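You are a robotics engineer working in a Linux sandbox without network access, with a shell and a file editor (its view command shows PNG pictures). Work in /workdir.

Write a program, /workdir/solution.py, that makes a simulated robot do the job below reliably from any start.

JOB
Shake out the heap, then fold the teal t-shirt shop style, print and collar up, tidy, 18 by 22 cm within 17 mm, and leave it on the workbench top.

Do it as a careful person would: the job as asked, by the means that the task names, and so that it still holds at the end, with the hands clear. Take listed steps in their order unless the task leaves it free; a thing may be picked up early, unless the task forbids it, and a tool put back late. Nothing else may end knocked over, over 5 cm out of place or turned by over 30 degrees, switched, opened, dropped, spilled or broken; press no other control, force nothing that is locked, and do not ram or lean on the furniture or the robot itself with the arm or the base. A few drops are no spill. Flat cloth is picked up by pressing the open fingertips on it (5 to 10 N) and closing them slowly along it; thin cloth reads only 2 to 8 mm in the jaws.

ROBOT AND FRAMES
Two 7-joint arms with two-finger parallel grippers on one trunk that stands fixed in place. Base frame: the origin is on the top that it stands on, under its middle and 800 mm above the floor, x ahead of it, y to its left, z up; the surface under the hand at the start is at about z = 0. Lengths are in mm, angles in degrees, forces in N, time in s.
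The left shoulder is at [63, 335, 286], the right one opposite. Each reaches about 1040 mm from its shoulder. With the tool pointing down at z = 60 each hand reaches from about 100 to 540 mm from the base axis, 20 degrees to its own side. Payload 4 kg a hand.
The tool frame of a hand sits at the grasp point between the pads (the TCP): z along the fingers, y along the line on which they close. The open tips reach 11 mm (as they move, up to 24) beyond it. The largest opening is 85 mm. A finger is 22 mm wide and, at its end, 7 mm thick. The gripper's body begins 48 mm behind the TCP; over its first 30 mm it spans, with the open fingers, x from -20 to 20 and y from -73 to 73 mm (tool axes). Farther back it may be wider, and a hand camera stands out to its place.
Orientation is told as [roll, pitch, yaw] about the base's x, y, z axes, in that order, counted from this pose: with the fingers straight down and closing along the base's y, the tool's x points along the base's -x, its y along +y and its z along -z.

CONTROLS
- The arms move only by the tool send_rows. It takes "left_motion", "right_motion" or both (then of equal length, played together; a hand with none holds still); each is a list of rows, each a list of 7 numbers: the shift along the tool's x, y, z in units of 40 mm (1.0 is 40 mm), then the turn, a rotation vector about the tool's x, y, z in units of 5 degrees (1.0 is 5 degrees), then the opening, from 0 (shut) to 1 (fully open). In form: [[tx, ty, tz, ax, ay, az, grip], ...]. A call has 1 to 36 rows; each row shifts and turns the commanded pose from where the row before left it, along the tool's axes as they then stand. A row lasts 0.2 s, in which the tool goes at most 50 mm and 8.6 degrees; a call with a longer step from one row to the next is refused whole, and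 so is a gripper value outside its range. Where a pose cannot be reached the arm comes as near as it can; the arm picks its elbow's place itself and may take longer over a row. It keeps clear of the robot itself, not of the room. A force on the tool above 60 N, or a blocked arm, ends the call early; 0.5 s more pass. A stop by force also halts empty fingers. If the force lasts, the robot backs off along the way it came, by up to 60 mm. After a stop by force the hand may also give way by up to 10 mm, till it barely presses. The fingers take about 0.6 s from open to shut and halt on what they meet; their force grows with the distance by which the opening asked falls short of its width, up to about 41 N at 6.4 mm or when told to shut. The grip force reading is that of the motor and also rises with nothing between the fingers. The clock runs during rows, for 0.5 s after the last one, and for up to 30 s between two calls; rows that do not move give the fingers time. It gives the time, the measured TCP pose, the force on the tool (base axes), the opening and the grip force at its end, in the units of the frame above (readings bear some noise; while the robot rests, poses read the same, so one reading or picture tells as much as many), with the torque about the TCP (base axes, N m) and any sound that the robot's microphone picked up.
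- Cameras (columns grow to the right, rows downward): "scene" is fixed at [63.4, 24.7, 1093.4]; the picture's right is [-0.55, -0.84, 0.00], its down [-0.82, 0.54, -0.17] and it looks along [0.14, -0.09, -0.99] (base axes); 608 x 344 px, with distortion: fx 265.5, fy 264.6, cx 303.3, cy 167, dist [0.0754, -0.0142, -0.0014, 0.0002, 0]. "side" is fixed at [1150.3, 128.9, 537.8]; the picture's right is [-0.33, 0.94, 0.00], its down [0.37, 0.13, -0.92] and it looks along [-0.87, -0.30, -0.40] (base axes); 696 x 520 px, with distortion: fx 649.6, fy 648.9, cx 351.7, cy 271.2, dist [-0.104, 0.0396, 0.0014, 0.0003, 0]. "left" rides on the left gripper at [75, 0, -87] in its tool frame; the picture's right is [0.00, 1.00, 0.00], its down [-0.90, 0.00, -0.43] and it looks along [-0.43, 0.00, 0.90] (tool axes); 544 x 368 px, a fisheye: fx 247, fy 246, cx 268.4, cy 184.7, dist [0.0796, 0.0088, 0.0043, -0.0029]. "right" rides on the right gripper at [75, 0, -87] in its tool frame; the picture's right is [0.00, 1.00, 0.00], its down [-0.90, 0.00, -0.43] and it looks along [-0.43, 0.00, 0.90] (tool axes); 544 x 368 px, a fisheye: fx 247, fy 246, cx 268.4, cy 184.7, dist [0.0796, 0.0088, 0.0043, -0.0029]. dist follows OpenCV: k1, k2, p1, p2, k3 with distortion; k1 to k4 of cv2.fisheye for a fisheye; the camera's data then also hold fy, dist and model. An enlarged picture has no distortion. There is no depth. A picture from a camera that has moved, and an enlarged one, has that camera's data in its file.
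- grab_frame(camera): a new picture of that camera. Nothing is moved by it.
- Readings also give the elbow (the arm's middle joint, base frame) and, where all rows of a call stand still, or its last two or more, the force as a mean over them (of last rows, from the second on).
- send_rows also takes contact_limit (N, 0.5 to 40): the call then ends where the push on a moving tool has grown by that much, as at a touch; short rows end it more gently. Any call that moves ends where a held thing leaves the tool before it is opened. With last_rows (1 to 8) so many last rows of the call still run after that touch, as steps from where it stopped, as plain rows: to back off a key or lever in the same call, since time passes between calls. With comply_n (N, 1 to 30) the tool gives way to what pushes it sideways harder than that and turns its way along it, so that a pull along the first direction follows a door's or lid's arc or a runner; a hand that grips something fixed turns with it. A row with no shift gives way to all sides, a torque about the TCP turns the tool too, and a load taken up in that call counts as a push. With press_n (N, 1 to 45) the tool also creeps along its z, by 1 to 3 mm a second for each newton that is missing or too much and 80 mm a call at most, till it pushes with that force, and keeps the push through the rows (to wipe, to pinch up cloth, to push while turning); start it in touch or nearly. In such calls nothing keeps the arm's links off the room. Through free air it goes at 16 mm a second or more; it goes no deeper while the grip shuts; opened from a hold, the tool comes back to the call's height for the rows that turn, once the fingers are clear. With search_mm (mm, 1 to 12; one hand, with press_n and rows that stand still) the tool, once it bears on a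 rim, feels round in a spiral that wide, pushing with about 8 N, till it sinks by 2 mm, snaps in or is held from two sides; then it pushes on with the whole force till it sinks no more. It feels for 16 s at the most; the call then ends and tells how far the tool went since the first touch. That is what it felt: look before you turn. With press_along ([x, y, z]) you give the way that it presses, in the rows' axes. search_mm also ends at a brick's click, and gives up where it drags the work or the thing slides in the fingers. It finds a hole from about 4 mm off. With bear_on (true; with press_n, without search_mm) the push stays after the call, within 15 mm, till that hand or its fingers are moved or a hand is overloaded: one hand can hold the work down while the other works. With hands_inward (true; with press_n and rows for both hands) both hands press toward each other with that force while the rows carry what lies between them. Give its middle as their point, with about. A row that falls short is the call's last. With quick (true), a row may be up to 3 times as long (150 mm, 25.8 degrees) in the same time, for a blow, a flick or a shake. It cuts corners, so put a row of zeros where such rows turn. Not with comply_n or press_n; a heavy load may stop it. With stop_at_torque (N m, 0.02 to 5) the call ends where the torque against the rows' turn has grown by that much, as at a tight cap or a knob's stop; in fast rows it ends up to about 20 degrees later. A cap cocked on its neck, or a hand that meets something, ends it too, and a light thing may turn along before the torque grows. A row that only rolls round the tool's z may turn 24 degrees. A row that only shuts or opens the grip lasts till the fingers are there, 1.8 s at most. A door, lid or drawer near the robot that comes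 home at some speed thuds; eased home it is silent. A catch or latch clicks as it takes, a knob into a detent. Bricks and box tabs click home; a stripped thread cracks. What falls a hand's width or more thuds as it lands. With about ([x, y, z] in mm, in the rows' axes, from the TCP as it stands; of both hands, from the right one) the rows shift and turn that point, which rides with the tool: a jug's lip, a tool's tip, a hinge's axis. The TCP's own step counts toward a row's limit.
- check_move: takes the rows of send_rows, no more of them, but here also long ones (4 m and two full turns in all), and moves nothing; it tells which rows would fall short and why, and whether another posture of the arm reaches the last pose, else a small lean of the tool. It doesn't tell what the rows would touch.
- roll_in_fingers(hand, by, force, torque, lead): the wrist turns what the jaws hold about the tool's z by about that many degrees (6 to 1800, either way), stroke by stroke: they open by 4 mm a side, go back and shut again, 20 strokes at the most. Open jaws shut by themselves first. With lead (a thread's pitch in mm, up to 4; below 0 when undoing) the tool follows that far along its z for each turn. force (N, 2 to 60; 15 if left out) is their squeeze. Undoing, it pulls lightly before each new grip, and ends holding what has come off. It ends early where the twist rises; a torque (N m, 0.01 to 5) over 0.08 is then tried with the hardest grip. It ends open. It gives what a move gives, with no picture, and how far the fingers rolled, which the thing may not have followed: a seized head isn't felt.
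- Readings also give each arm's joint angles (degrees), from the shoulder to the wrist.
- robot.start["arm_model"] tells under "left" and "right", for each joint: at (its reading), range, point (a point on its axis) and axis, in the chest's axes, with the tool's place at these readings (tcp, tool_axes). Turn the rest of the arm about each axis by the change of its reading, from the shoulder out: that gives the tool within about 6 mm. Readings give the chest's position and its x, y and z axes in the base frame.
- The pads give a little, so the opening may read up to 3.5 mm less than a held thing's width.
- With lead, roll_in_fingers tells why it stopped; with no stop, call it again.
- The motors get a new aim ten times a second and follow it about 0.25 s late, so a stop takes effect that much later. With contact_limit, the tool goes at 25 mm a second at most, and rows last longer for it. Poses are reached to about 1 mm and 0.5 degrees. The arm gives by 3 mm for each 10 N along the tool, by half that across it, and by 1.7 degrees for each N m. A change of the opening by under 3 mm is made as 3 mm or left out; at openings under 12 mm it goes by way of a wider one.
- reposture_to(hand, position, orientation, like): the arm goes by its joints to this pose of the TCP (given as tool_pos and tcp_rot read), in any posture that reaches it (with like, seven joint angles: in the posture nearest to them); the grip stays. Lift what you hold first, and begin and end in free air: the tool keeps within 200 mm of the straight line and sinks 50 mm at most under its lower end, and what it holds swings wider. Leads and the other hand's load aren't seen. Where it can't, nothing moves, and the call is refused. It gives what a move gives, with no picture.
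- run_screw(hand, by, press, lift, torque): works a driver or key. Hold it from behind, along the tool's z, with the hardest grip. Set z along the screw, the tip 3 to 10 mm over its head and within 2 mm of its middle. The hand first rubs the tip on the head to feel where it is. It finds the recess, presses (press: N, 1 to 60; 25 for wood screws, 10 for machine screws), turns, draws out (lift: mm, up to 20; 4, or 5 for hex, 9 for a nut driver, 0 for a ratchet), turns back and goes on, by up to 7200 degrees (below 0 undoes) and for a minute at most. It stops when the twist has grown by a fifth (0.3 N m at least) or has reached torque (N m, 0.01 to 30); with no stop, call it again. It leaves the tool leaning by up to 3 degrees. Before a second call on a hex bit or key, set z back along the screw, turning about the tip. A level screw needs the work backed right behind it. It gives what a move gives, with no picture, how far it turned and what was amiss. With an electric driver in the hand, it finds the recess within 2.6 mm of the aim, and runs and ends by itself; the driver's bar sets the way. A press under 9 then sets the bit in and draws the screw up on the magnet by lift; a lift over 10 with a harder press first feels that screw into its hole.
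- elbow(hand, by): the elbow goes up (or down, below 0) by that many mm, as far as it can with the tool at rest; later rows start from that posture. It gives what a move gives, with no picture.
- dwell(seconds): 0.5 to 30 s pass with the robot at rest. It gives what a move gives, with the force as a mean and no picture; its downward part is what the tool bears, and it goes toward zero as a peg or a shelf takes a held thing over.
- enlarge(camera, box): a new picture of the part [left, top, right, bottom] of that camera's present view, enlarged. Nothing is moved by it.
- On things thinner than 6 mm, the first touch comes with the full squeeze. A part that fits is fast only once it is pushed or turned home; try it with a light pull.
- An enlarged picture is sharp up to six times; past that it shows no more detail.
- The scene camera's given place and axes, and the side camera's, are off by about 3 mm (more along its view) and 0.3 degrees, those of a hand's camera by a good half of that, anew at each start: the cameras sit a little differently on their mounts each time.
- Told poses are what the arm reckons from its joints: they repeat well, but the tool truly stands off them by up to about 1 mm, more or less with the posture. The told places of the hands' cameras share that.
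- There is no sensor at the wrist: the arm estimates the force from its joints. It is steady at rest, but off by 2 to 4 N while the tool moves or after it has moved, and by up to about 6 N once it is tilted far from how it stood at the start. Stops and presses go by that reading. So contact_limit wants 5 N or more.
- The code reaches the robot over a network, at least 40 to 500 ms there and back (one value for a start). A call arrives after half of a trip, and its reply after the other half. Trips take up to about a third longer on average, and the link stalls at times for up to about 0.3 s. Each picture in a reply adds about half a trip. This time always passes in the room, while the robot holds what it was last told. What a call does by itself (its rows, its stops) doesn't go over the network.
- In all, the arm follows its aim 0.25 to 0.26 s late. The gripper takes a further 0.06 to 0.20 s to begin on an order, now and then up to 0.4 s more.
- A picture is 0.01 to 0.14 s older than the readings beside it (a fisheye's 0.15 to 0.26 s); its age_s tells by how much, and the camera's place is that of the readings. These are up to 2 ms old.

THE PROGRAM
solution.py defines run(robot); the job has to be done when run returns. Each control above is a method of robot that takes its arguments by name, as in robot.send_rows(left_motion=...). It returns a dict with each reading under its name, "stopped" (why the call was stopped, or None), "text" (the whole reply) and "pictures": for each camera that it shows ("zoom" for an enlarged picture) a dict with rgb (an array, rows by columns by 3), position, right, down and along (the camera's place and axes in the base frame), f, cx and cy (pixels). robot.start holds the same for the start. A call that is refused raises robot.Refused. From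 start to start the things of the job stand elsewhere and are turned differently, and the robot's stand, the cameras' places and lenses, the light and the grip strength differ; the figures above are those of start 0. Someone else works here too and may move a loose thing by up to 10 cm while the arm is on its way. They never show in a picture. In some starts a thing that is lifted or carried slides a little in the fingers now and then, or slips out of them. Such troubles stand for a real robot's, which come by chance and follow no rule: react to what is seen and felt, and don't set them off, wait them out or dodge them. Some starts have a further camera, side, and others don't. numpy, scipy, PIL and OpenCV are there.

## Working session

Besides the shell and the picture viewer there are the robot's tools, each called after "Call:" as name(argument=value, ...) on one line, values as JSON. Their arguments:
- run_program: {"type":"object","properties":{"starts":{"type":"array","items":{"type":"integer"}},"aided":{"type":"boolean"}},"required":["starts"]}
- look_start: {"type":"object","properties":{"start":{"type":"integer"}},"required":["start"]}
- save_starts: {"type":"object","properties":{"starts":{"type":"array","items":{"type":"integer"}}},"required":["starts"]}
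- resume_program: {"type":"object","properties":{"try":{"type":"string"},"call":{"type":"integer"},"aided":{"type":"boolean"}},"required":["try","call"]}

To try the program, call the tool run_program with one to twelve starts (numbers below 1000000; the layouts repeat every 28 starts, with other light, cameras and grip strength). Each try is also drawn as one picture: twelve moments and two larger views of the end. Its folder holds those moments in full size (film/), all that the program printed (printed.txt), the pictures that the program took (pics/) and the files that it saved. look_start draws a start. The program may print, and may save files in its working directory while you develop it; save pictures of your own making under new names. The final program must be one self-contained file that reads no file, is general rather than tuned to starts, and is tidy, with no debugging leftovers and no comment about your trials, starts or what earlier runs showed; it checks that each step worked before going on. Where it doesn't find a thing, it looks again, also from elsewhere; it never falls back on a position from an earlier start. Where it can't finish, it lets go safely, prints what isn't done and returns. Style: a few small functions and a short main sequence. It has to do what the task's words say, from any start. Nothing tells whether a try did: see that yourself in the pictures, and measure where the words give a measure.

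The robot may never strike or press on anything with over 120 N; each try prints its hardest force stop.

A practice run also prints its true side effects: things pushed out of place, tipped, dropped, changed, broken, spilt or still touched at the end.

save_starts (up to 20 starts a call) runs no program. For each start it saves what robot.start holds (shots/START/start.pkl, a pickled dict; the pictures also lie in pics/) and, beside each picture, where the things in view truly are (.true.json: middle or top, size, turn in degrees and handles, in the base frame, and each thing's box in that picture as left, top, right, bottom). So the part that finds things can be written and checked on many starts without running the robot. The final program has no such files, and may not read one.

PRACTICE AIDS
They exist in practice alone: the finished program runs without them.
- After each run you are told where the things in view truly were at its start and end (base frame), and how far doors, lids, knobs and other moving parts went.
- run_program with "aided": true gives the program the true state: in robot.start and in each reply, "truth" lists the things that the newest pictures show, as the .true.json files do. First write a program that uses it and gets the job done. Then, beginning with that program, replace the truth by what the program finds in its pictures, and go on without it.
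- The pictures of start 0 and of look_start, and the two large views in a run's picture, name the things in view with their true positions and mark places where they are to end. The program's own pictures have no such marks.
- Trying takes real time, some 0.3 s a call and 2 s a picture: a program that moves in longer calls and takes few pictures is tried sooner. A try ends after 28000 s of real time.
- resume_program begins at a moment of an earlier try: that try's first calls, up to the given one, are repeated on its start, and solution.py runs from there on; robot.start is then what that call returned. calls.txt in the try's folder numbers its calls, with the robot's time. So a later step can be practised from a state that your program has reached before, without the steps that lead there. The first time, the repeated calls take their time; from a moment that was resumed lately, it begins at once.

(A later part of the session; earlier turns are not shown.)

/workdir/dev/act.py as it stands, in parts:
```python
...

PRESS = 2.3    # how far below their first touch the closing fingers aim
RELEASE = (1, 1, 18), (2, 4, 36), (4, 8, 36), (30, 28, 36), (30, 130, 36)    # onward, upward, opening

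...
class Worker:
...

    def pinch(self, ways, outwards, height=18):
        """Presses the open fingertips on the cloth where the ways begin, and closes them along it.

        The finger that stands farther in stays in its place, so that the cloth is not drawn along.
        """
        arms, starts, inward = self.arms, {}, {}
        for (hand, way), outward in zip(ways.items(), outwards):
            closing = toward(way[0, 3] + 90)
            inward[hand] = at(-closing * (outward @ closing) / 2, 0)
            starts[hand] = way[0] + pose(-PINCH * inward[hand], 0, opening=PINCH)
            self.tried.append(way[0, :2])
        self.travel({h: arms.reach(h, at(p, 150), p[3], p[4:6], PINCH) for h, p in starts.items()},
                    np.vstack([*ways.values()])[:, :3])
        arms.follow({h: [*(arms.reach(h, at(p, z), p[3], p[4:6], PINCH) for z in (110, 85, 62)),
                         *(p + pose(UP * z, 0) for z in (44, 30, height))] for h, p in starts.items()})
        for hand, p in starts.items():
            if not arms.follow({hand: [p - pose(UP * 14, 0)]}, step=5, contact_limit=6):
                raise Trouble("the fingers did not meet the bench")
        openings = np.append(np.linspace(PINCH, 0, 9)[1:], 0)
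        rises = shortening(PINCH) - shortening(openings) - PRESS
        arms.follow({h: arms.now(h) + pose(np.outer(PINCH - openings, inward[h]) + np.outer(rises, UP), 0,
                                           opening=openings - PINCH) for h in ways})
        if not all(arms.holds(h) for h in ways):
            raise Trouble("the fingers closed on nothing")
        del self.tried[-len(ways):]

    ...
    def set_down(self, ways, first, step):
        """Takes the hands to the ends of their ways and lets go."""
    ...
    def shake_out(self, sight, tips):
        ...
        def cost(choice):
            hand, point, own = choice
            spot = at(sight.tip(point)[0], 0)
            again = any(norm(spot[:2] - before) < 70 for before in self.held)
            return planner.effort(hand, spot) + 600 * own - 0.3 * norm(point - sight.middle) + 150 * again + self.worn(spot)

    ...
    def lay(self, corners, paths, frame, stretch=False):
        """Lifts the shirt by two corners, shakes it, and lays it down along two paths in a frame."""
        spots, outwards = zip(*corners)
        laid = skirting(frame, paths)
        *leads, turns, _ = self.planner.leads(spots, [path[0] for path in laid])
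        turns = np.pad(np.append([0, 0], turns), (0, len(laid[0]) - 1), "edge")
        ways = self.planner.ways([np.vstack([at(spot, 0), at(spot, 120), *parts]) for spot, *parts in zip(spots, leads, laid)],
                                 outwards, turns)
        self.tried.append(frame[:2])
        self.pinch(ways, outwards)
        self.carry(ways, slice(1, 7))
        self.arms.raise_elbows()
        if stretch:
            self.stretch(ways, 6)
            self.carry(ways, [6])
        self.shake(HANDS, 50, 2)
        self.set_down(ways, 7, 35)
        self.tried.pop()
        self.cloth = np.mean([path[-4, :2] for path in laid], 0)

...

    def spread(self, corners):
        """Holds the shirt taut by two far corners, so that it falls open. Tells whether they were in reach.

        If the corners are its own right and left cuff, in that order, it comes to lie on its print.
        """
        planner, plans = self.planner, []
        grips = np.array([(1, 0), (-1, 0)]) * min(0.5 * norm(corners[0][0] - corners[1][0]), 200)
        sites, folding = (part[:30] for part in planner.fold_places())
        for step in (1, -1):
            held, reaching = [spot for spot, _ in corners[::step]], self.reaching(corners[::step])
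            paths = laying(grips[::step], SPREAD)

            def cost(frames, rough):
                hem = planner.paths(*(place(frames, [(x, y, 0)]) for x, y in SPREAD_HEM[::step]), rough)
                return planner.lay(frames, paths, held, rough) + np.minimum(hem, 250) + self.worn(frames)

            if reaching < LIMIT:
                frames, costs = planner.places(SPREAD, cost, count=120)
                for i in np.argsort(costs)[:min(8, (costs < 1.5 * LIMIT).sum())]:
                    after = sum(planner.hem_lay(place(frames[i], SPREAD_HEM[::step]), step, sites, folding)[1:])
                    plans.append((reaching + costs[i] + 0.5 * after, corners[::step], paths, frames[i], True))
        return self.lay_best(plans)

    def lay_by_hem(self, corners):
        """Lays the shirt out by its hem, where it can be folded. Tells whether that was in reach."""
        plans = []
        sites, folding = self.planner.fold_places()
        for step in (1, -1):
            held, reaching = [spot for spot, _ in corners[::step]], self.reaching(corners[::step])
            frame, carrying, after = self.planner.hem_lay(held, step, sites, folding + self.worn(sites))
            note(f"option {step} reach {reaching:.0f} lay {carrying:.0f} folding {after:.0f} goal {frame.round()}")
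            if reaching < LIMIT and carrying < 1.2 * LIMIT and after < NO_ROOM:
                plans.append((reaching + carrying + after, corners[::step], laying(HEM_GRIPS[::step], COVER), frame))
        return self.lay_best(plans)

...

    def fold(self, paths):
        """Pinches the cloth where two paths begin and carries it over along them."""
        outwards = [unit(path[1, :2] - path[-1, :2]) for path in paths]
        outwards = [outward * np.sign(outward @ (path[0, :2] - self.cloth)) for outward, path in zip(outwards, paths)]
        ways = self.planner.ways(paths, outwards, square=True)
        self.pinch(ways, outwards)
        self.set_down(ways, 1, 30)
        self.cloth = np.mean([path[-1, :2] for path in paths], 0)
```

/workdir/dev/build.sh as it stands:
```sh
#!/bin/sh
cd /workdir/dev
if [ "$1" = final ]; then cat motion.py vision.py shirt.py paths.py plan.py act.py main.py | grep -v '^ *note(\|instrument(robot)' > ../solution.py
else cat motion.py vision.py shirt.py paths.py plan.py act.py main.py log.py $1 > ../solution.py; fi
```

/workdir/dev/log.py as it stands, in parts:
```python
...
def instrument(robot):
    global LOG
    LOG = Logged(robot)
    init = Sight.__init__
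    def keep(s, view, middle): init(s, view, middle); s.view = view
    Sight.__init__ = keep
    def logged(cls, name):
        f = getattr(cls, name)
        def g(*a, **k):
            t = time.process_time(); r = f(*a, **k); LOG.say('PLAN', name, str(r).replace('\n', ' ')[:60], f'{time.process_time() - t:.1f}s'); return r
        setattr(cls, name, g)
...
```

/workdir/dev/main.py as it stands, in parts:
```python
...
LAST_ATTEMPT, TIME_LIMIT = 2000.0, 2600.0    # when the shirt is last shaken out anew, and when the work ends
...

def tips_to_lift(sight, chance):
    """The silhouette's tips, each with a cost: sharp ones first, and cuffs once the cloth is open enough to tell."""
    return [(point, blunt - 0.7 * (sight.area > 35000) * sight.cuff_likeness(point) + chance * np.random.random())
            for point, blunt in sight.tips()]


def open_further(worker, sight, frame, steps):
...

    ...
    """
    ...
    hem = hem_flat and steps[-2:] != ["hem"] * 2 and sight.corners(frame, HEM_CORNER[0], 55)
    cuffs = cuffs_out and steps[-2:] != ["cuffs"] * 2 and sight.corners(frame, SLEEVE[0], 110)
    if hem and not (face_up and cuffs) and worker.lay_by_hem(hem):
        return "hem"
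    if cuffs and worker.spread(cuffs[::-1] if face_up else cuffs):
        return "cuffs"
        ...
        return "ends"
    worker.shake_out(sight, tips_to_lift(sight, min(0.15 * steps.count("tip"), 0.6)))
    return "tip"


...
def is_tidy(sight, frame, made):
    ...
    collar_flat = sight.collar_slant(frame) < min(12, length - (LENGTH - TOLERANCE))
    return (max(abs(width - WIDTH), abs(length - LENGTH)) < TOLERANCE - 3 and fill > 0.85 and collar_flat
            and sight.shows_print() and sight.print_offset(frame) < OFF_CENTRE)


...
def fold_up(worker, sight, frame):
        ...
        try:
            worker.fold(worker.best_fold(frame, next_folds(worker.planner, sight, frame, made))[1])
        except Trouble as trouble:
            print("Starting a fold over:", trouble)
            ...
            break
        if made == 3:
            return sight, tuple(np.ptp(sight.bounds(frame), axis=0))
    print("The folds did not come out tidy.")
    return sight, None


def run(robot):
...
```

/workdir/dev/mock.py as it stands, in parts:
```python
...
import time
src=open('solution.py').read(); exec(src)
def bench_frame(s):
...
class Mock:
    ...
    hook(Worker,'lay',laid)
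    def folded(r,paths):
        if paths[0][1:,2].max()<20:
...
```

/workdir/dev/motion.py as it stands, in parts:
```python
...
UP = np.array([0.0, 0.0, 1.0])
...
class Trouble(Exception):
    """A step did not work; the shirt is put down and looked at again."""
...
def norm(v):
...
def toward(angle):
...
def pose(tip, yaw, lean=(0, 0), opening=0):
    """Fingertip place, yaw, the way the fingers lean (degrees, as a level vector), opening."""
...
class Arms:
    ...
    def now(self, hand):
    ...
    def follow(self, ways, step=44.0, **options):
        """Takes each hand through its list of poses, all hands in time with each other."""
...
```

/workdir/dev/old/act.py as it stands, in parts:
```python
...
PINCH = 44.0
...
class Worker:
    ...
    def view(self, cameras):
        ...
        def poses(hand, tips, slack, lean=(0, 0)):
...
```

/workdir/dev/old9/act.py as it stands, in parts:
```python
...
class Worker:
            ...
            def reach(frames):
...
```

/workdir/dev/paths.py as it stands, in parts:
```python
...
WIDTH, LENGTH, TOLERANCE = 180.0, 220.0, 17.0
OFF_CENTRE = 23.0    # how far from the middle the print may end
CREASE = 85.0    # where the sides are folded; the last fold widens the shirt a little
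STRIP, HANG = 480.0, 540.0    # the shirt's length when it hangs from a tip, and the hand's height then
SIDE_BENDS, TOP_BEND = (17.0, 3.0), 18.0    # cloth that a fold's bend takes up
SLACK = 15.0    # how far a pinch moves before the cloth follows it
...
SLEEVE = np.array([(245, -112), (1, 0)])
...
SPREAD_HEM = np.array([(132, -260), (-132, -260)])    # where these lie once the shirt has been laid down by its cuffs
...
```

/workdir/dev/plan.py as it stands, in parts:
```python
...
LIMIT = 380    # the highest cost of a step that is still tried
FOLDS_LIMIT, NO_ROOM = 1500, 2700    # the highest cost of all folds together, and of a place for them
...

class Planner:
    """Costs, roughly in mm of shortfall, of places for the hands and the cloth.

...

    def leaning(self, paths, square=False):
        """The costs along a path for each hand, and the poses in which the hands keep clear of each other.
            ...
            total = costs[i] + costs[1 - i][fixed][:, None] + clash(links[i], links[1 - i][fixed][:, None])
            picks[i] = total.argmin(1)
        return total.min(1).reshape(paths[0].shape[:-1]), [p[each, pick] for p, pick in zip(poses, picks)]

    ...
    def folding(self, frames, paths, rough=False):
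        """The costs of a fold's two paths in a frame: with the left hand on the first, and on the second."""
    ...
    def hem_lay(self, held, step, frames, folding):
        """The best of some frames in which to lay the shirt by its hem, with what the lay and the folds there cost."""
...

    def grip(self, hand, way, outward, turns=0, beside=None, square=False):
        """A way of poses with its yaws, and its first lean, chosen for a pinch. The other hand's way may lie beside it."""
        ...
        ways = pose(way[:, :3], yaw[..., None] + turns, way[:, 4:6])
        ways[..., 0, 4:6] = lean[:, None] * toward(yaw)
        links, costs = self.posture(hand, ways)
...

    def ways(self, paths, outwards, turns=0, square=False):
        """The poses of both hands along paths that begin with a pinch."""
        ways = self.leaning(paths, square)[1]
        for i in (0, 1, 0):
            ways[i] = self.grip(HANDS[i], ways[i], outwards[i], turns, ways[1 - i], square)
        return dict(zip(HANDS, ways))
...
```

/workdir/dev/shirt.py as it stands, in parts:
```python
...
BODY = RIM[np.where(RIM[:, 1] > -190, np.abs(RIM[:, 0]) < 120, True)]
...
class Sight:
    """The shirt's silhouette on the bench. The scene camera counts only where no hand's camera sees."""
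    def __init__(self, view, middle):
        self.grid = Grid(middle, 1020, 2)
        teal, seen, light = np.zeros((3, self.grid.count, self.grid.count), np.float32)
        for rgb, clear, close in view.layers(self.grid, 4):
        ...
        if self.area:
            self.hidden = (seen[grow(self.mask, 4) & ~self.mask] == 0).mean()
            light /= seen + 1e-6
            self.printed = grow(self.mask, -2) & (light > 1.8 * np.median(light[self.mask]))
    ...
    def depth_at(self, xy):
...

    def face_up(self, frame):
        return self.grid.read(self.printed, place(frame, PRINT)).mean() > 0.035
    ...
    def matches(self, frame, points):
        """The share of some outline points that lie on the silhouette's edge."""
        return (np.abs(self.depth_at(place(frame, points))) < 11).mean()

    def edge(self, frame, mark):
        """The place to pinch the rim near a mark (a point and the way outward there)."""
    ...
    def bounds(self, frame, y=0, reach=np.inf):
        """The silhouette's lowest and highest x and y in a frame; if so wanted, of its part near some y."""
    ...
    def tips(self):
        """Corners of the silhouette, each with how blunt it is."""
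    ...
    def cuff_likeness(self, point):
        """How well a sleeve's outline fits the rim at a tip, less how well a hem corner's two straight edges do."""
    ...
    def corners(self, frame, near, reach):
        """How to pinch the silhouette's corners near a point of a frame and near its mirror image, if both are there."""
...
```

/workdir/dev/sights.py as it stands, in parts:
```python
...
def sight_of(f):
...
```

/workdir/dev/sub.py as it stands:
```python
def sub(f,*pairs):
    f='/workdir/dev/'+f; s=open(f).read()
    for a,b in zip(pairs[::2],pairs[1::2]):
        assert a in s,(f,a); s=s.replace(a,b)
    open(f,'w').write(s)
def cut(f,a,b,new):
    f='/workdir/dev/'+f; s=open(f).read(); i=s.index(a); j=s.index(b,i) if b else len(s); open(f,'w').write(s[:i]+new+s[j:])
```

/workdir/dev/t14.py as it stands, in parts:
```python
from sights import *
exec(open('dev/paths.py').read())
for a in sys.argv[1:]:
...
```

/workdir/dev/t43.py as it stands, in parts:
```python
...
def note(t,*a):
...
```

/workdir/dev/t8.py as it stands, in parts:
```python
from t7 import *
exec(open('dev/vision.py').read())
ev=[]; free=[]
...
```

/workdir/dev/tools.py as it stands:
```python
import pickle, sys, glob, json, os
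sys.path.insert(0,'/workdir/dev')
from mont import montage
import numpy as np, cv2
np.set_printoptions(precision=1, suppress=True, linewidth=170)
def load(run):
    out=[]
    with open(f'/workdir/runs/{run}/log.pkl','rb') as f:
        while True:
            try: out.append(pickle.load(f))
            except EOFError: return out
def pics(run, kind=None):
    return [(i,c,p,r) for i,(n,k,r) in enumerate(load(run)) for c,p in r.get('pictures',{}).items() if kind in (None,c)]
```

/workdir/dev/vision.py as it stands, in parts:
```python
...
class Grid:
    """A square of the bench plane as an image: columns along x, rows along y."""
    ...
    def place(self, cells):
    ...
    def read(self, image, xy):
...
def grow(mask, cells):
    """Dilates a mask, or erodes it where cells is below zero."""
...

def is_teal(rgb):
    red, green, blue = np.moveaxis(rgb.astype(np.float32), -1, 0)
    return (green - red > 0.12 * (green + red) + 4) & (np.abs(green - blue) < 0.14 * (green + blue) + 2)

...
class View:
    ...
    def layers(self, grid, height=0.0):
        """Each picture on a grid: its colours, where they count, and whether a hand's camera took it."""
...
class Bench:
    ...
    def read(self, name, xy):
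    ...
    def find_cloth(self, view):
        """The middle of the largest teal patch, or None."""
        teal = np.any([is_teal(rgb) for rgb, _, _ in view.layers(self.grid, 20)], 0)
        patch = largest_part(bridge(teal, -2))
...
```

```bash
cd /workdir && cat > /tmp/e.py <<'E'
import sys; sys.path.insert(0,'/workdir/dev')
from sub import *
sub('vision.py','''def is_teal(rgb):
    red, green, blue = np.moveaxis(rgb.astype(np.float32), -1, 0)
    return (green - red > 0.12 * (green + red) + 4) & (np.abs(green - blue) < 0.14 * (green + blue) + 2)''',
'''def is_teal(rgb, least=0.12, tinge=0.14):
    red, green, blue = np.moveaxis(rgb.astype(np.float32), -1, 0)
    return (green - red > least * (green + red) + 4) & (np.abs(green - blue) < tinge * (green + blue) + 2)''',
'''"""The middle of the largest teal patch, or None."""
        teal = np.any([is_teal(rgb) for''','''"""The middle of the largest patch that is plainly teal, or None."""
        teal = np.any([is_teal(rgb, 0.17, 0.08) for''')
sub('shirt.py','''        self.grid = Grid(middle, 1020, 2)
''','''        self.view, self.grid = view, Grid(middle, 1020, 2)
''','''            self.hidden = (seen[grow(self.mask, 4) & ~self.mask] == 0).mean()
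''','''            self.seen, self.hidden = seen > 0, (seen[grow(self.mask, 4) & ~self.mask] < 1).mean()
''','''        """The share of some outline points that lie on the silhouette's edge."""
        return (np.abs(self.depth_at(place(frame, points))) < 11).mean()
''','''        """The share of some outline points that lie on the silhouette's edge. A few may be out of sight."""
        points = place(frame, points)
        seen = self.grid.read(self.seen, points)
        return (seen & (np.abs(self.depth_at(points)) < 11)).sum() / max(seen.sum(), 0.85 * len(seen))
''','''    def face_up(self, frame):''','''    def shaded(self):
        """The share of the plain cloth that lies in the shade of wrinkles."""
        shares = []
        for rgb, clear, close in self.view.layers(self.grid, 20):
            red, green = (cv2.GaussianBlur(rgb[..., i].astype(np.float32), (0, 0), 1.5) for i in (0, 1))
            plain = grow(self.mask & clear & is_teal(rgb) & (red < 1.35 * np.median(red[self.mask])), -4)
            if close and plain.sum() > 1000:
                shares.append((green[plain] < 0.77 * np.median(green[plain])).mean())
        return np.mean(shares or 0)

    def face_up(self, frame):''')
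sub('log.py','''    init = Sight.__init__
    def keep(s, view, middle): init(s, view, middle); s.view = view
    Sight.__init__ = keep
''','')
E
python3 /tmp/e.py && cat > dev/t57.py <<'E'
from sights import *
R=[]; B=[]
for run in ('014','015','016','017'):
  for d in sorted(glob.glob(f'runs/{run}_start*')):
    for i,f in enumerate(sorted(glob.glob(f'{d}/sight*.pkl'))):
        t=pickle.load(open(f,'rb'))[0]
        if 'made 3' in t and not (d.endswith('016_start58') and i>6):
            s,v,text,frame,truth,n=sight_of(f); R.append((round(100*s.shaded(),1),f'{d[5:8]}/{d[14:]}:{i}'))
        if t.startswith('area') and int(t.split()[1])>115000 and run>'015':
            s,v,text,frame,truth,n=sight_of(f); B.append((round(s.matches(frame,BODY),2),round((np.abs(s.depth_at(place(frame,BODY)))<11).mean(),2),f'{d[14:]}#{n}',t.split()[-1]))
print(sorted(R)); print([b for b in sorted(B) if b[0]!=b[1] or b[0]<0.8])
E
python3 dev/t57.py | sed 's/np.float64//g'
```

```text
[((0.0), '017/117:6'), ((0.0), '017/128:7'), ((0.1), '014/18:7'), ((0.3), '014/15:6'), ((0.4), '015/31:15'), ((0.4), '015/44:7'), ((0.4), '016/56:6'), ((0.4), '016/67:6'), ((0.7), '014/16:7'), ((0.9), '016/56:16'), ((0.9), '016/64:10'), ((1.0), '014/4:7'), ((1.0), '017/133:7'), ((1.1), '016/58:6'), ((1.2), '014/13:6'), ((1.2), '016/67:17'), ((1.4), '015/35:18'), ((1.8), '015/25:16'), ((1.9), '014/22:7'), ((1.9), '017/114:6'), ((1.9), '017/115:6'), ((2.1), '017/120:7'), ((2.4), '015/21:14'), ((2.5), '014/19:6'), ((2.5), '017/129:13'), ((2.6), '015/31:6'), ((2.6), '017/116:11'), ((2.7), '015/9:7'), ((2.8), '017/118:6'), ((2.9), '014/20:7'), ((3.4), '014/6:6'), ((3.4), '016/82:7'), ((3.5), '015/10:6'), ((3.6), '017/121:18'), ((3.7), '016/101:8'), ((4.1), '016/65:8'), ((4.3), '017/126:7'), ((4.5), '015/28:13'),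 ((4.7), '016/62:14'), ((4.8), '017/121:8'), ((5.0), '016/77:8'), ((5.2), '016/82:9'), ((5.4), '015/42:6'), ((5.4), '016/82:12'), ((7.3), '017/137:7'), ((7.7), '016/81:7'), ((11.4), '014/8:7'), ((11.5), '015/34:7'), ((12.2), '015/36:6'), ((14.1), '014/2:6'), ((14.7), '017/126:16'), ((15.2), '017/115:16')]
[((0.67), (0.67), '121#236', "['cuffs']"), ((0.72), (0.72), '62#100', "['cuffs']"), ((0.75), (0.7), '129#90', "['hem']"), ((0.91), (0.82), '129#193', 'ready'), ((0.93), (0.85), '101#91', 'ready'), ((0.93), (0.94), '81#68', 'ready'), ((0.95), (0.96), '121#86', 'ready'), ((0.95), (0.96), '62#175', 'ready'), ((0.96), (0.91), '65#86', 'ready'), ((1.0), (0.95), '117#66', 'ready')]
```

```bash
cd /workdir && cat > /tmp/e.py <<'E'
import sys; sys.path.insert(0,'/workdir/dev')
from sub import *
sub('act.py','''PRESS = 2.3    # how far below their first touch the closing fingers aim
''','''PRESS = 2.6    # how far below their first touch the closing fingers aim
STACK_TILT = 4.0    # lowers the outer finger to the bench beside the edge of several layers
''',
'''    def pinch(self, ways, outwards, height=18):''','''    def pinch(self, ways, outwards, height=18, tilt=0):''',
'''        arms, starts, inward = self.arms, {}, {}
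''','''        arms, starts, inward, touch = self.arms, {}, {}, {}
''',
'''pose(-PINCH * inward[hand], 0, opening=PINCH)''','''pose(-PINCH * inward[hand], 0, 2 * tilt * inward[hand][:2], PINCH)''',
'''                raise Trouble("the fingers did not meet the bench")
''','''                raise Trouble("the fingers did not meet the bench")
            touch[hand] = arms.now(hand)
''',
'''        arms.follow({h: arms.now(h) + pose(np.outer(PINCH - openings, inward[h]) + np.outer(rises, UP), 0,
                                           opening=openings - PINCH) for h in ways})''',
'''        arms.follow({h: p + pose(np.outer(PINCH - openings, inward[h]) + np.outer(rises, UP), 0, opening=openings - PINCH)
                     for h, p in touch.items()})''',
'150 * again','400 * again',
'''    def fold(self, paths):''','''    def fold(self, paths, tilt):''',
'''        self.pinch(ways, outwards)
        self.set_down(ways, 1, 30)''','''        self.pinch(ways, outwards, tilt=tilt)
        self.set_down(ways, 1, 30)''',
'''    def spread(self, corners):
        """Holds the shirt taut by two far corners, so that it falls open. Tells whether they were in reach.

        If the corners are its own right and left cuff, in that order, it comes to lie on its print.
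        """''','''    def spread(self, corners, known=False):
        """Holds the shirt taut by two far corners, so that it falls open. Tells whether that was in reach.

        If the corners are its own right and left cuff, in that order, it comes to lie on its print.
        Where they are known to be, it has to lie so that the hem can be taken next.
        """''',
'''                    after = sum(planner.hem_lay(place(frames[i], SPREAD_HEM[::step]), step, sites, folding)[1:])
                    plans.append((reaching + costs[i] + 0.5 * after, corners[::step], paths, frames[i], True))
''','''                    after = sum(planner.hem_lay(place(frames[i], SPREAD_HEM[::step]), step, sites, folding)[1:])
                    note(f"spread {step} reach {reaching:.0f} cost {costs[i]:.0f} after {after:.0f} best {folding[0]:.0f}")
                    if not known or after < folding[0] + LIMIT + WORSE:
                        plans.append((reaching + costs[i] + 0.5 * after, corners[::step], paths, frames[i], True))
''',
'''after < NO_ROOM:''','''after < min(folding[0] + WORSE, NO_ROOM):''')
sub('plan.py','''PULLS = ''','''WORSE = 800    # how much more than the best place another one may cost
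PULLS = ''',
'''class Planner:''','''def steadiest(costs, leans):
    """One of some leans for each point of a path: the cheapest, where each change of the lean has a cost too."""
    totals, sources = costs[0], []
    for cost, before, after in zip(costs[1:], leans, leans[1:]):
        steps = totals + 0.4 * norm(after[:, None] - before)
        totals, sources = cost + steps.min(1), [steps.argmin(1), *sources]
    return list(itertools.accumulate(sources, lambda pick, source: source[pick], initial=totals.argmin()))[::-1]


class Planner:''',
'''            picks[i] = total.argmin(1)
''','''            picks[i] = steadiest(total, poses[i][..., 4:6]) if steady else total.argmin(1)
''','def leaning(self, paths, square=False):','def leaning(self, paths, square=False, steady=False):',
'ways = self.leaning(paths, square)[1]','ways = self.leaning(paths, square, steady=True)[1]')
sub('paths.py','CREASE = 85.0','CREASE = 84.0','''SIDE_BENDS, TOP_BEND = (17.0, 3.0), 18.0''','''SIDE_BENDS, TOP_BEND = (17.0, 3.0), 21.0''')
sub('main.py','''def tips_to_lift(sight, chance):
    """The silhouette's tips, each with a cost: sharp ones first, and cuffs once the cloth is open enough to tell."""
    return [(point, blunt - 0.7 * (sight.area > 35000) * sight.cuff_likeness(point) + chance * np.random.random())
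            for point, blunt in sight.tips()]
''','''def tips_to_lift(sight, chance, left_cuff):
    """The silhouette's tips, each with a cost: sharp ones first, and cuffs once the cloth is open enough to tell."""
    return [(point, blunt - 0.7 * (sight.area > 35000) * sight.cuff_likeness(point) + chance * np.random.random()
             - 0.5 * any(norm(point - spot) < 50 for spot, _ in left_cuff)) for point, blunt in sight.tips()]
''',
'''    cuffs = cuffs_out and steps[-2:] != ["cuffs"] * 2 and sight.corners(frame, SLEEVE[0], 110)
''','''    cuffs = (cuffs_out and sight.corners(frame, SLEEVE[0], 110) or [])[::-1 if face_up else 1]
    by_cuffs = cuffs and steps[-2:] != ["cuffs"] * 2
''','''not (face_up and cuffs)''','''not (face_up and by_cuffs)''',
'''    if cuffs and worker.spread(cuffs[::-1] if face_up else cuffs):''','''    if by_cuffs and worker.spread(cuffs, known=True):''',
'''min(0.15 * steps.count("tip"), 0.6)))''','''min(0.15 * steps.count("tip"), 0.6), cuffs[1:]))''',
'''    return (max(abs(width - WIDTH), abs(length - LENGTH)) < TOLERANCE - 3 and fill > 0.85 and collar_flat
''','''    return (max(abs(width - WIDTH), abs(length - LENGTH)) < TOLERANCE - 2.5 and fill > 0.85 and collar_flat
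''',
'''made))[1])
''','''made))[1], STACK_TILT * (made == 2))
''',
'''        if made == 3:
            return sight, tuple(np.ptp(sight.bounds(frame), axis=0))
''','''        if made == 3:
            note(f"shaded {sight.shaded():.3f}")
            if sight.shaded() > 0.085 + 0.05 * worker.arms.reading["time_s"] / LAST_ATTEMPT:
                break
            return sight, tuple(np.ptp(sight.bounds(frame), axis=0))
''')
sub('mock.py','def folded(r,paths):','def folded(r,paths,tilt):')
E
python3 /tmp/e.py && grep -n "LENGTH" dev/paths.py dev/main.py dev/plan.py
```

```text
dev/paths.py:5:WIDTH, LENGTH, TOLERANCE = 180.0, 220.0, 17.0
dev/paths.py:86:    paths = np.array([arc((x, y), (x, 2 * (COLLAR - LENGTH) - y - TOP_BEND), 22) for x, y in grips])
dev/main.py:82:    collar_flat = sight.collar_slant(frame) < min(12, length - (LENGTH - TOLERANCE))
dev/main.py:83:    return (max(abs(width - WIDTH), abs(length - LENGTH)) < TOLERANCE - 2.5 and fill > 0.85 and collar_flat
```

```bash
cd /workdir && cat > /tmp/e.py <<'E'
import sys; sys.path.insert(0,'/workdir/dev')
from sub import *
sub('paths.py','(17.0, 3.0), 21.0','(17.0, 3.0), 22.0')
sub('main.py','length - (LENGTH - TOLERANCE))','length - (LENGTH - TOLERANCE + 3))')
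E
python3 /tmp/e.py && cat > dev/x13.py <<'E'
def variant(robot):
    global TIME_LIMIT, LAST_ATTEMPT
    LAST_ATTEMPT, TIME_LIMIT = 950, 1300
E
sh dev/build.sh x13.py && (OUT=b V=1 python3 dev/mock.py 9 17 6 > /tmp/m1.txt 2>&1 &  V=1 python3 dev/mock.py 0 4 2 16 > /tmp/m0.txt 2>&1; wait); grep -v "option\|PLAN\|^$" /tmp/m0.txt | cut -c1-150 | awk '!/spread/ || (NR%4==0)' | head -120
```

```text
  0 tip [] {'strain': 18, 'j7': 105, 'arm': 320, 'mast': 263, 'cam': 236, 'post': 227}
  lay [] {'strain': 1, 'j7': 118, 'arm': 171, 'mast': 130, 'cam': 149, 'post': 139}
  lay [] {'strain': 6, 'j7': 108, 'arm': 165, 'mast': 181, 'cam': 93, 'post': 178}
  side [] {'strain': 0, 'j7': 132, 'arm': 243, 'mast': 250, 'cam': 210, 'post': 273}
  side [] {'strain': 6, 'j7': 106, 'arm': 149, 'mast': 139, 'cam': 103, 'post': 87}
  top [] {'strain': 1, 'j7': 121, 'arm': 176, 'mast': 174, 'cam': 103, 'post': 174}
Folded to 176 by 221 mm.
0: sim 175 cpu 44
NOTE #12 t=9.8 area 29092 share 0.18 print 0 folding - []
NOTE #12 t=9.8 sleeve hand 216 146 best place [217.  -3.  22.] 95
NOTE #27 t=40.0 area 46068 share 0.27 print 0 folding - ['tip']
NOTE #27 t=40.0 spread 1 reach 0 cost 8 after 159 best 94
NOTE #27 t=40.0 spread 1 reach 0 cost 10 after 160 best 94
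NOTE #27 t=40.0 spread -1 reach 115 cost 182 after 346 best 94
NOTE #27 t=40.0 spread -1 reach 115 cost 195 after 289 best 94
NOTE #27 t=40.0 chosen [ 200. -336.  120.] costs [88, 90, 470, 455]
NOTE #46 t=71.2 area 110952 share 0.75 print 64 folding - ['ends']
NOTE #46 t=71.2 chosen [193.  -4.  30.] costs [158]
NOTE #66 t=103.9 fold cost 129 own 33 via [[[202, -114], [267, -114], [33, -114]], [[130, -404], [195, -404], [91, -404]]]
NOTE #66 t=103.9 area 144392 share 0.99 print 120 folding - ready
NOTE #66 t=103.9 fold cost 129 own 33 via [[[202, -114], [267, -114], [33, -114]], [[130, -404], [195, -404], [91, -404]]]
NOTE #80 t=126.8 rect [328. 433.] made 1 bounds [[-245.0, -420.0], [82.0, 13.0]] fill 0.75 print 52 frame [241.  17.  31.] tidy True
NOTE #80 t=126.8 fold cost 67 own 25 via [[[-219, -115], [-219, -115], [27, -115]], [[-128, -394], [-128, -394], [-51, -394]]]
NOTE #94 t=149.7 rect [177. 433.] made 2 bounds [[-89.0, -420.0], [89.0, 13.0]] fill 0.96 print 0 frame [235.  14.  31.] tidy True
NOTE #94 t=149.7 fold cost 41 own 41 via [[[72, -29], [72, -29], [72, -422]], [[-62, -31], [-62, -31], [-62, -420]]]
NOTE #110 t=175.2 rect [176. 221.] made 3 bounds [[-88.0, -208.0], [88.0, 13.0]] fill 0.99 print 11904 frame [ 346. -166.   31.] tidy True
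NOTE #110 t=175.2 shaded 0.000
  4 tip ['r strain 0 j7 173 z 266'] {'strain': 0, 'j7': 105, 'arm': 334, 'mast': 166, 'cam': 236, 'post': 89}
  lay [] {'strain': 0, 'j7': 105, 'arm': 175, 'mast': 132, 'cam': 137, 'post': 98}
  lay [] {'strain': 0, 'j7': 150, 'arm': 162, 'mast': 112, 'cam': 123, 'post': 108}
  side [] {'strain': 0, 'j7': 110, 'arm': 261, 'mast': 235, 'cam': 210, 'post': 236}
  side [] {'strain': 4, 'j7': 107, 'arm': 235, 'mast': 160, 'cam': 207, 'post': 161}
  top ['l strain 28 j7 -101 z -1', 'l strain 50 j7 -101 z -0'] {'strain': 52, 'j7': 133, 'arm': 182, 'mast': 157, 'cam': 104, 'post': 154}
Folded to 169 by 221 mm.
4: sim 178 cpu 42
NOTE #12 t=9.8 area 28748 share 0.18 print 0 folding - []
NOTE #12 t=9.8 sleeve hand 224 260 best place [ 440. -312. -135.] 173
NOTE #27 t=40.2 area 45944 share 0.27 print 0 folding - ['tip']
NOTE #27 t=40.2 spread 1 reach 80 cost 222 after 285 best 218
NOTE #27 t=40.2 spread 1 reach 80 cost 244 after 266 best 218
NOTE #27 t=40.2 spread -1 reach 0 cost 17 after 347 best 218
NOTE #27 t=40.2 spread -1 reach 0 cost 24 after 346 best 218
NOTE #27 t=40.2 chosen [440. -72. -45.] costs [399, 443, 182, 193]
NOTE #47 t=72.3 area 111120 share 0.69 print 108 folding - ['ends']
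NOTE #47 t=72.3 chosen [ 464. -312. -135.] costs [497]
NOTE #66 t=105.9 fold cost 382 own 186 via [[[-130, -397], [-195, -397], [-91, -397]], [[-221, -116], [-286, -116], [-14, -116]]]
NOTE #66 t=105.9 area 143548 share 0.99 print 108 folding - ready
NOTE #66 t=105.9 fold cost 382 own 186 via [[[-130, -397], [-195, -397], [-91, -397]], [[-221, -116], [-286, -116], [-14, -116]]]
NOTE #80 t=128.8 rect [322. 431.] made 1 bounds [[-75.0, -419.0], [247.0, 12.0]] fill 0.74 print 32 frame [ 494. -300.  221.] tidy True
NOTE #80 t=128.8 fold cost 189 own 15 via [[[129, -392], [129, -392], [64, -392]], [[221, -114], [221, -114], [-12, -114]]]
NOTE #94 t=151.7 rect [172. 433.] made 2 bounds [[-86.0, -420.0], [86.0, 13.0]] fill 0.95 print 0 frame [ 484. -307.  221.] tidy True
NOTE #94 t=151.7 fold cost 183 own 181 via [[[-70, -27], [-70, -27], [-70, -424]], [[65, -35], [65, -35], [65, -416]]]
NOTE #110 t=177.6 rect [169. 221.] made 3 bounds [[-85.0, -208.0], [85.0, 13.0]] fill 0.99 print 11920 frame [ 347. -147.  221.] tidy True
NOTE #110 t=177.6 shaded 0.000
  2 tip [] {'strain': 2, 'j7': 140, 'arm': 241, 'mast': 164, 'cam': 166, 'post': 162}
  lay [] {'strain': 1, 'j7': 115, 'arm': 165, 'mast': 166, 'cam': 108, 'post': 104}
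  lay ['l strain 24 j7 -76 z 266', 'l strain 35 j7 -61 z 224'] {'strain': 43, 'j7': 113, 'arm': 179, 'mast': 181, 'cam': 98, 'post': 178}
  side [] {'strain': 0, 'j7': 132, 'arm': 258, 'mast': 264, 'cam': 205, 'post': 291}
  side [] {'strain': 9, 'j7': 117, 'arm': 158, 'mast': 144, 'cam': 120, 'post': 104}
  top [] {'strain': 4, 'j7': 131, 'arm': 180, 'mast': 176, 'cam': 104, 'post': 176}
Folded to 170 by 221 mm.
2: sim 182 cpu 47
NOTE #18 t=14.7 area 27544 share 0.18 print 0 folding - []
NOTE #18 t=14.7 sleeve hand 197 145 best place [217.   3. 158.] 95
NOTE #35 t=46.5 area 45812 share 0.27 print 0 folding - ['tip']
NOTE #35 t=46.5 spread 1 reach 0 cost 29 after 156 best 96
NOTE #35 t=46.5 spread 1 reach 0 cost 39 after 155 best 96
NOTE #35 t=46.5 spread -1 reach 53 cost 199 after 302 best 96
NOTE #35 t=46.5 spread -1 reach 53 cost 221 after 264 best 96
NOTE #35 t=46.5 chosen [224. 312.  45.] costs [101, 111, 392, 400]
NOTE #55 t=78.0 area 110896 share 0.74 print 96 folding - ['ends']
NOTE #55 t=78.0 chosen [193.   4. 150.] costs [157]
NOTE #74 t=111.0 fold cost 143 own 15 via [[[-130, -399], [-195, -399], [-91, -399]], [[-182, -114], [-247, -114], [-53, -114]]]
NOTE #74 t=111.0 area 144292 share 1.00 print 104 folding - ready
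NOTE #74 t=111.0 fold cost 143 own 15 via [[[-130, -399], [-195, -399], [-91, -399]], [[-182, -114], [-247, -114], [-53, -114]]]
NOTE #88 t=133.7 rect [322. 433.] made 1 bounds [[-75.0, -420.0], [247.0, 13.0]] fill 0.74 print 64 frame [249. -30. 151.] tidy True
NOTE #88 t=133.7 fold cost 53 own 9 via [[[129, -401], [129, -401], [67, -401]], [[221, -115], [221, -115], [-13, -115]]]
NOTE #102 t=156.2 rect [171. 433.] made 2 bounds [[-86.0, -420.0], [86.0, 13.0]] fill 0.96 print 0 frame [239. -25. 151.] tidy True
NOTE #102 t=156.2 fold cost 41 own 45 via [[[65, -36], [65, -36], [65, -415]], [[-69, -28], [-69, -28], [-69, -423]]]
NOTE #118 t=182.1 rect [170. 221.] made 3 bounds [[-85.0, -208.0], [85.0, 13.0]] fill 0.98 print 11928 frame [344. 159. 151.] tidy True
NOTE #118 t=182.1 shaded 0.000
  16 tip [] {'strain': 0, 'j7': 122, 'arm': 134, 'mast': 273, 'cam': 80, 'post': 347}
  lay [] {'strain': 0, 'j7': 120, 'arm': 171, 'mast': 129, 'cam': 175, 'post': 171}
  lay [] {'strain': 6, 'j7': 111, 'arm': 166, 'mast': 243, 'cam': 114, 'post': 174}
  side [] {'strain': 3, 'j7': 130, 'arm': 172, 'mast': 140, 'cam': 103, 'post': 86}
  side [] {'strain': 0, 'j7': 130, 'arm': 264, 'mast': 252, 'cam': 205, 'post': 259}
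  top [] {'strain': 2, 'j7': 121, 'arm': 177, 'mast': 247, 'cam': 106, 'post': 219}
Folded to 170 by 220 mm.
16: sim 181 cpu 54
NOTE #12 t=9.8 area 28752 share 0.18 print 0 folding - []
NOTE #12 t=9.8 sleeve hand 290 238 best place [ 344.   48. -180.] 148
NOTE #28 t=39.1 area 46064 share 0.27 print 0 folding - ['tip']
NOTE #28 t=39.1 spread 1 reach 0 cost 12 after 211 best 99
NOTE #28 t=39.1 spread 1 reach 0 cost 13 after 226 best 99
NOTE #28 t=39.1 spread -1 reach 265 cost 224 after 251 best 99
NOTE #28 t=39.1 spread -1 reach 265 cost 230 after 306 best 99
NOTE #28 t=39.1 chosen [200. 336.  60.] costs [122, 118, 575, 613]
NOTE #47 t=70.3 area 110992 share 0.75 print 72 folding - ['ends']
NOTE #47 t=70.3 chosen [296.  48. 172.] costs [202]
NOTE #72 t=108.6 fold cost 100 own 21 via [[[130, -399], [130, -399], [41, -399]], [[223, -115], [223, -115], [-38, -115]]]
NOTE #72 t=108.6 area 144120 share 1.00 print 92 folding - ready
NOTE #72 t=108.6 fold cost 100 own 21 via [[[130, -399], [130, -399], [41, -399]], [[223, -115], [223, -115], [-38, -115]]]
NOTE #87 t=132.4 rect [328. 434.] made 1 bounds [[-246.0, -420.0], [82.0, 14.0]] fill 0.74 print 56 frame [322.  51. 176.] tidy True
NOTE #87 t=132.4 fold cost 134 own 8 via [[[-128, -397], [-128, -397], [-52, -397]], [[-180, -113], [-180, -113], [-13, -113]]]
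NOTE #101 t=154.7 rect [171. 433.] made 2 bounds [[-85.0, -420.0], [85.0, 13.0]] fill 0.96 print 0 frame [324.  50. 176.] tidy True
NOTE #101 t=154.7 fold cost 53 own 55 via [[[71, -31], [71, -31], [71, -420]], [[-71, -35], [-71, -35], [-71, -416]]]
NOTE #117 t=180.8 rect [170. 220.] made 3 bounds [[-85.0, -207.0], [85.0, 13.0]] fill 0.98 print 11904 frame [338. 262. 176.] tidy True
NOTE #117 t=180.8 shaded 0.000
```

```bash
cd /workdir && grep -v "option\|PLAN\|^$\|NOTE" /tmp/m1.txt | cut -c1-150; cat > /tmp/e.py <<'E'
import sys; sys.path.insert(0,'/workdir/dev')
from sub import *
sub('act.py','''    def pinch(self, ways, outwards, height=18, tilt=0):''','''    def pinch(self, ways, outwards, height=18):''',
'''pose(-PINCH * inward[hand], 0, 2 * tilt * inward[hand][:2], PINCH)''','''pose(-PINCH * inward[hand], 0, opening=PINCH)''',
'''        ways = self.planner.ways(paths, outwards, square=True)
        self.pinch(ways, outwards, tilt=tilt)''','''        ways = self.planner.ways(paths, outwards, square=True, tilt=tilt)
        self.pinch(ways, outwards)''')
sub('plan.py','beside=None, square=False):','beside=None, square=False, tilt=0):',
'ways[..., 0, 4:6] = lean[:, None] * toward(yaw)','ways[..., 0, 4:6] = lean[:, None] * toward(yaw) - tilt * outward',
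'def ways(self, paths, outwards, turns=0, square=False):','def ways(self, paths, outwards, turns=0, square=False, tilt=0):',
'ways[1 - i], square)','ways[1 - i], square, tilt)')
E
python3 /tmp/e.py; ls dev/old17; (cd dev/old17; cat motion.py vision.py shirt.py paths.py plan.py act.py main.py log.py > /tmp/old.py); sed -i "s/^src=open('solution.py')/src=open(os.environ.get('SRC','solution.py'))/; s/def folded(r,paths,tilt):/def folded(r,paths,tilt=0):/" dev/mock.py; sh dev/build.sh x13.py;  (SRC=/tmp/old.py OUT=b python3 dev/mock.py 2 4 > /tmp/m1.txt 2>&1 &  python3 dev/mock.py 2 4 > /tmp/m0.txt 2>&1; wait); echo OLD; cat /tmp/m1.txt | cut -c1-150; echo NEW; cat /tmp/m0.txt | cut -c1-150
```

```text
  9 tip ['l strain 20 j7 -31 z 310'] {'strain': 21, 'j7': 105, 'arm': 219, 'mast': 251, 'cam': 204, 'post': 251}
  lay [] {'strain': 0, 'j7': 135, 'arm': 190, 'mast': 212, 'cam': 190, 'post': 186}
  lay [] {'strain': 3, 'j7': 150, 'arm': 127, 'mast': 115, 'cam': 104, 'post': 115}
  side [] {'strain': 0, 'j7': 134, 'arm': 223, 'mast': 247, 'cam': 189, 'post': 218}
  drag [] {'strain': 1, 'j7': 111, 'arm': 229, 'mast': 275, 'cam': 118, 'post': 247}
  side [] {'strain': 8, 'j7': 111, 'arm': 129, 'mast': 127, 'cam': 104, 'post': 73}
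  top [] {'strain': 12, 'j7': 110, 'arm': 161, 'mast': 177, 'cam': 86, 'post': 159}
Folded to 168 by 221 mm.
9: sim 200 cpu 55
  17 tip [] {'strain': 7, 'j7': 149, 'arm': 358, 'mast': 342, 'cam': 236, 'post': 262}
  lay [] {'strain': 0, 'j7': 131, 'arm': 158, 'mast': 198, 'cam': 158, 'post': 154}
  lay [] {'strain': 5, 'j7': 150, 'arm': 125, 'mast': 115, 'cam': 104, 'post': 114}
  side [] {'strain': 0, 'j7': 136, 'arm': 181, 'mast': 196, 'cam': 184, 'post': 195}
  drag [] {'strain': 0, 'j7': 152, 'arm': 222, 'mast': 232, 'cam': 124, 'post': 223}
  side [] {'strain': 11, 'j7': 108, 'arm': 123, 'mast': 104, 'cam': 83, 'post': 57}
  top [] {'strain': 15, 'j7': 129, 'arm': 155, 'mast': 162, 'cam': 80, 'post': 157}
Folded to 168 by 220 mm.
17: sim 209 cpu 53
  6 tip [] {'strain': 7, 'j7': 148, 'arm': 358, 'mast': 342, 'cam': 236, 'post': 262}
  lay [] {'strain': 0, 'j7': 131, 'arm': 190, 'mast': 212, 'cam': 190, 'post': 187}
  lay [] {'strain': 1, 'j7': 150, 'arm': 138, 'mast': 131, 'cam': 119, 'post': 121}
  side [] {'strain': 0, 'j7': 133, 'arm': 222, 'mast': 237, 'cam': 187, 'post': 207}
  drag [] {'strain': 0, 'j7': 127, 'arm': 232, 'mast': 284, 'cam': 123, 'post': 235}
  side [] {'strain': 6, 'j7': 115, 'arm': 125, 'mast': 136, 'cam': 101, 'post': 77}
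  top [] {'strain': 14, 'j7': 113, 'arm': 157, 'mast': 184, 'cam': 109, 'post': 148}
Folded to 168 by 221 mm.
6: sim 199 cpu 67
act.py
main.py
motion.py
paths.py
plan.py
shirt.py
vision.py
OLD
Traceback (most recent call last):
  File "/workdir/dev/mock.py", line 109, in <module>
    t0=time.time(); k=len(ims); run(M); print(f'\n{n}: sim {M.t:.0f} cpu {time.time()-t0:.0f}')
                                ~~~^^^
  File "<string>", line 1401, in run
NameError: name 'instrument' is not defined
NEW
  2 tip [] {'strain': 2, 'j7': 140, 'arm': 241, 'mast': 164, 'cam': 166, 'post': 162}
  lay [] {'strain': 1, 'j7': 115, 'arm': 165, 'mast': 166, 'cam': 108, 'post': 104}
  lay ['l strain 24 j7 -76 z 266', 'l strain 35 j7 -61 z 224'] {'strain': 43, 'j7': 113, 'arm': 179, 'mast': 181, 'cam': 98, 'post': 178}
  side [] {'strain': 0, 'j7': 132, 'arm': 253, 'mast': 266, 'cam': 202, 'post': 301}
  side [] {'strain': 1, 'j7': 117, 'arm': 160, 'mast': 142, 'cam': 124, 'post': 111}
  top [] {'strain': 0, 'j7': 128, 'arm': 184, 'mast': 163, 'cam': 106, 'post': 174}
Folded to 170 by 221 mm.

2: sim 182 cpu 59
  4 tip ['r strain 0 j7 173 z 266'] {'strain': 0, 'j7': 105, 'arm': 330, 'mast': 166, 'cam': 236, 'post': 89}
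  lay [] {'strain': 0, 'j7': 105, 'arm': 175, 'mast': 132, 'cam': 137, 'post': 98}
  lay [] {'strain': 0, 'j7': 150, 'arm': 162, 'mast': 112, 'cam': 123, 'post': 108}
  side [] {'strain': 0, 'j7': 110, 'arm': 261, 'mast': 235, 'cam': 210, 'post': 236}
  side [] {'strain': 4, 'j7': 107, 'arm': 235, 'mast': 160, 'cam': 207, 'post': 161}
  top ['l strain 18 j7 -110 z -0', 'l strain 18 j7 -110 z 18'] {'strain': 20, 'j7': 124, 'arm': 182, 'mast': 157, 'cam': 103, 'post': 154}
Folded to 169 by 221 mm.

4: sim 177 cpu 51cat: log.py: No such file or directory
```

```bash
cd /workdir && cat dev/log.py >> /tmp/old.py;  (SRC=/tmp/old.py OUT=b python3 dev/mock.py 2  > /tmp/m1.txt 2>&1 &  SRC=/tmp/old.py python3 dev/mock.py 17 > /tmp/m0.txt 2>&1; wait); echo OLD; cat /tmp/m1.txt /tmp/m0.txt | cut -c1-150
```

```text
OLD
Traceback (most recent call last):
  File "/workdir/dev/mock.py", line 109, in <module>
    t0=time.time(); k=len(ims); run(M); print(f'\n{n}: sim {M.t:.0f} cpu {time.time()-t0:.0f}')
                                ~~~^^^
  File "<string>", line 1406, in run
  File "<string>", line 1320, in flatten
  File "<string>", line 1448, in note
AttributeError: 'Sight' object has no attribute 'view'
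Traceback (most recent call last):
  File "/workdir/dev/mock.py", line 109, in <module>
    t0=time.time(); k=len(ims); run(M); print(f'\n{n}: sim {M.t:.0f} cpu {time.time()-t0:.0f}')
                                ~~~^^^
  File "<string>", line 1406, in run
  File "<string>", line 1320, in flatten
  File "<string>", line 1448, in note
AttributeError: 'Sight' object has no attribute 'view'
```

```bash
cd /workdir && (cat runs/017_start117/solution.py) > /tmp/old.py;  (SRC=/tmp/old.py OUT=b python3 dev/mock.py 2  > /tmp/m1.txt 2>&1 &  SRC=/tmp/old.py python3 dev/mock.py 17 > /tmp/m0.txt 2>&1; wait); echo OLD; cat /tmp/m1.txt /tmp/m0.txt | cut -c1-150
```

```text
OLD
  2 tip [] {'strain': 2, 'j7': 140, 'arm': 241, 'mast': 164, 'cam': 165, 'post': 162}
  lay [] {'strain': 1, 'j7': 115, 'arm': 165, 'mast': 168, 'cam': 114, 'post': 101}
  lay ['l strain 24 j7 -76 z 266', 'l strain 35 j7 -61 z 224'] {'strain': 43, 'j7': 113, 'arm': 172, 'mast': 181, 'cam': 92, 'post': 178}
  side [] {'strain': 0, 'j7': 132, 'arm': 253, 'mast': 266, 'cam': 202, 'post': 302}
  side [] {'strain': 5, 'j7': 117, 'arm': 168, 'mast': 142, 'cam': 124, 'post': 111}
  top [] {'strain': 0, 'j7': 131, 'arm': 164, 'mast': 182, 'cam': 90, 'post': 182}
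Folded to 172 by 221 mm.

2: sim 184 cpu 51
  17 tip [] {'strain': 7, 'j7': 104, 'arm': 358, 'mast': 342, 'cam': 236, 'post': 262}
  lay [] {'strain': 0, 'j7': 131, 'arm': 180, 'mast': 198, 'cam': 182, 'post': 177}
  lay [] {'strain': 12, 'j7': 154, 'arm': 125, 'mast': 115, 'cam': 76, 'post': 114}
  side [] {'strain': 0, 'j7': 136, 'arm': 215, 'mast': 212, 'cam': 187, 'post': 197}
  drag [] {'strain': 1, 'j7': 125, 'arm': 219, 'mast': 247, 'cam': 119, 'post': 228}
  side [] {'strain': 13, 'j7': 111, 'arm': 119, 'mast': 101, 'cam': 73, 'post': 69}
  top [] {'strain': 6, 'j7': 126, 'arm': 162, 'mast': 145, 'cam': 86, 'post': 147}
Folded to 169 by 221 mm.

17: sim 214 cpu 66
```

```bash
cd /workdir && sh dev/build.sh x13.py && mkdir -p dev/old18 && cp dev/motion.py dev/vision.py dev/shirt.py dev/paths.py dev/plan.py dev/act.py dev/main.py dev/old18/ && python3 -c "import ast;ast.parse(open('solution.py').read())"
```

```text
(no output)
```

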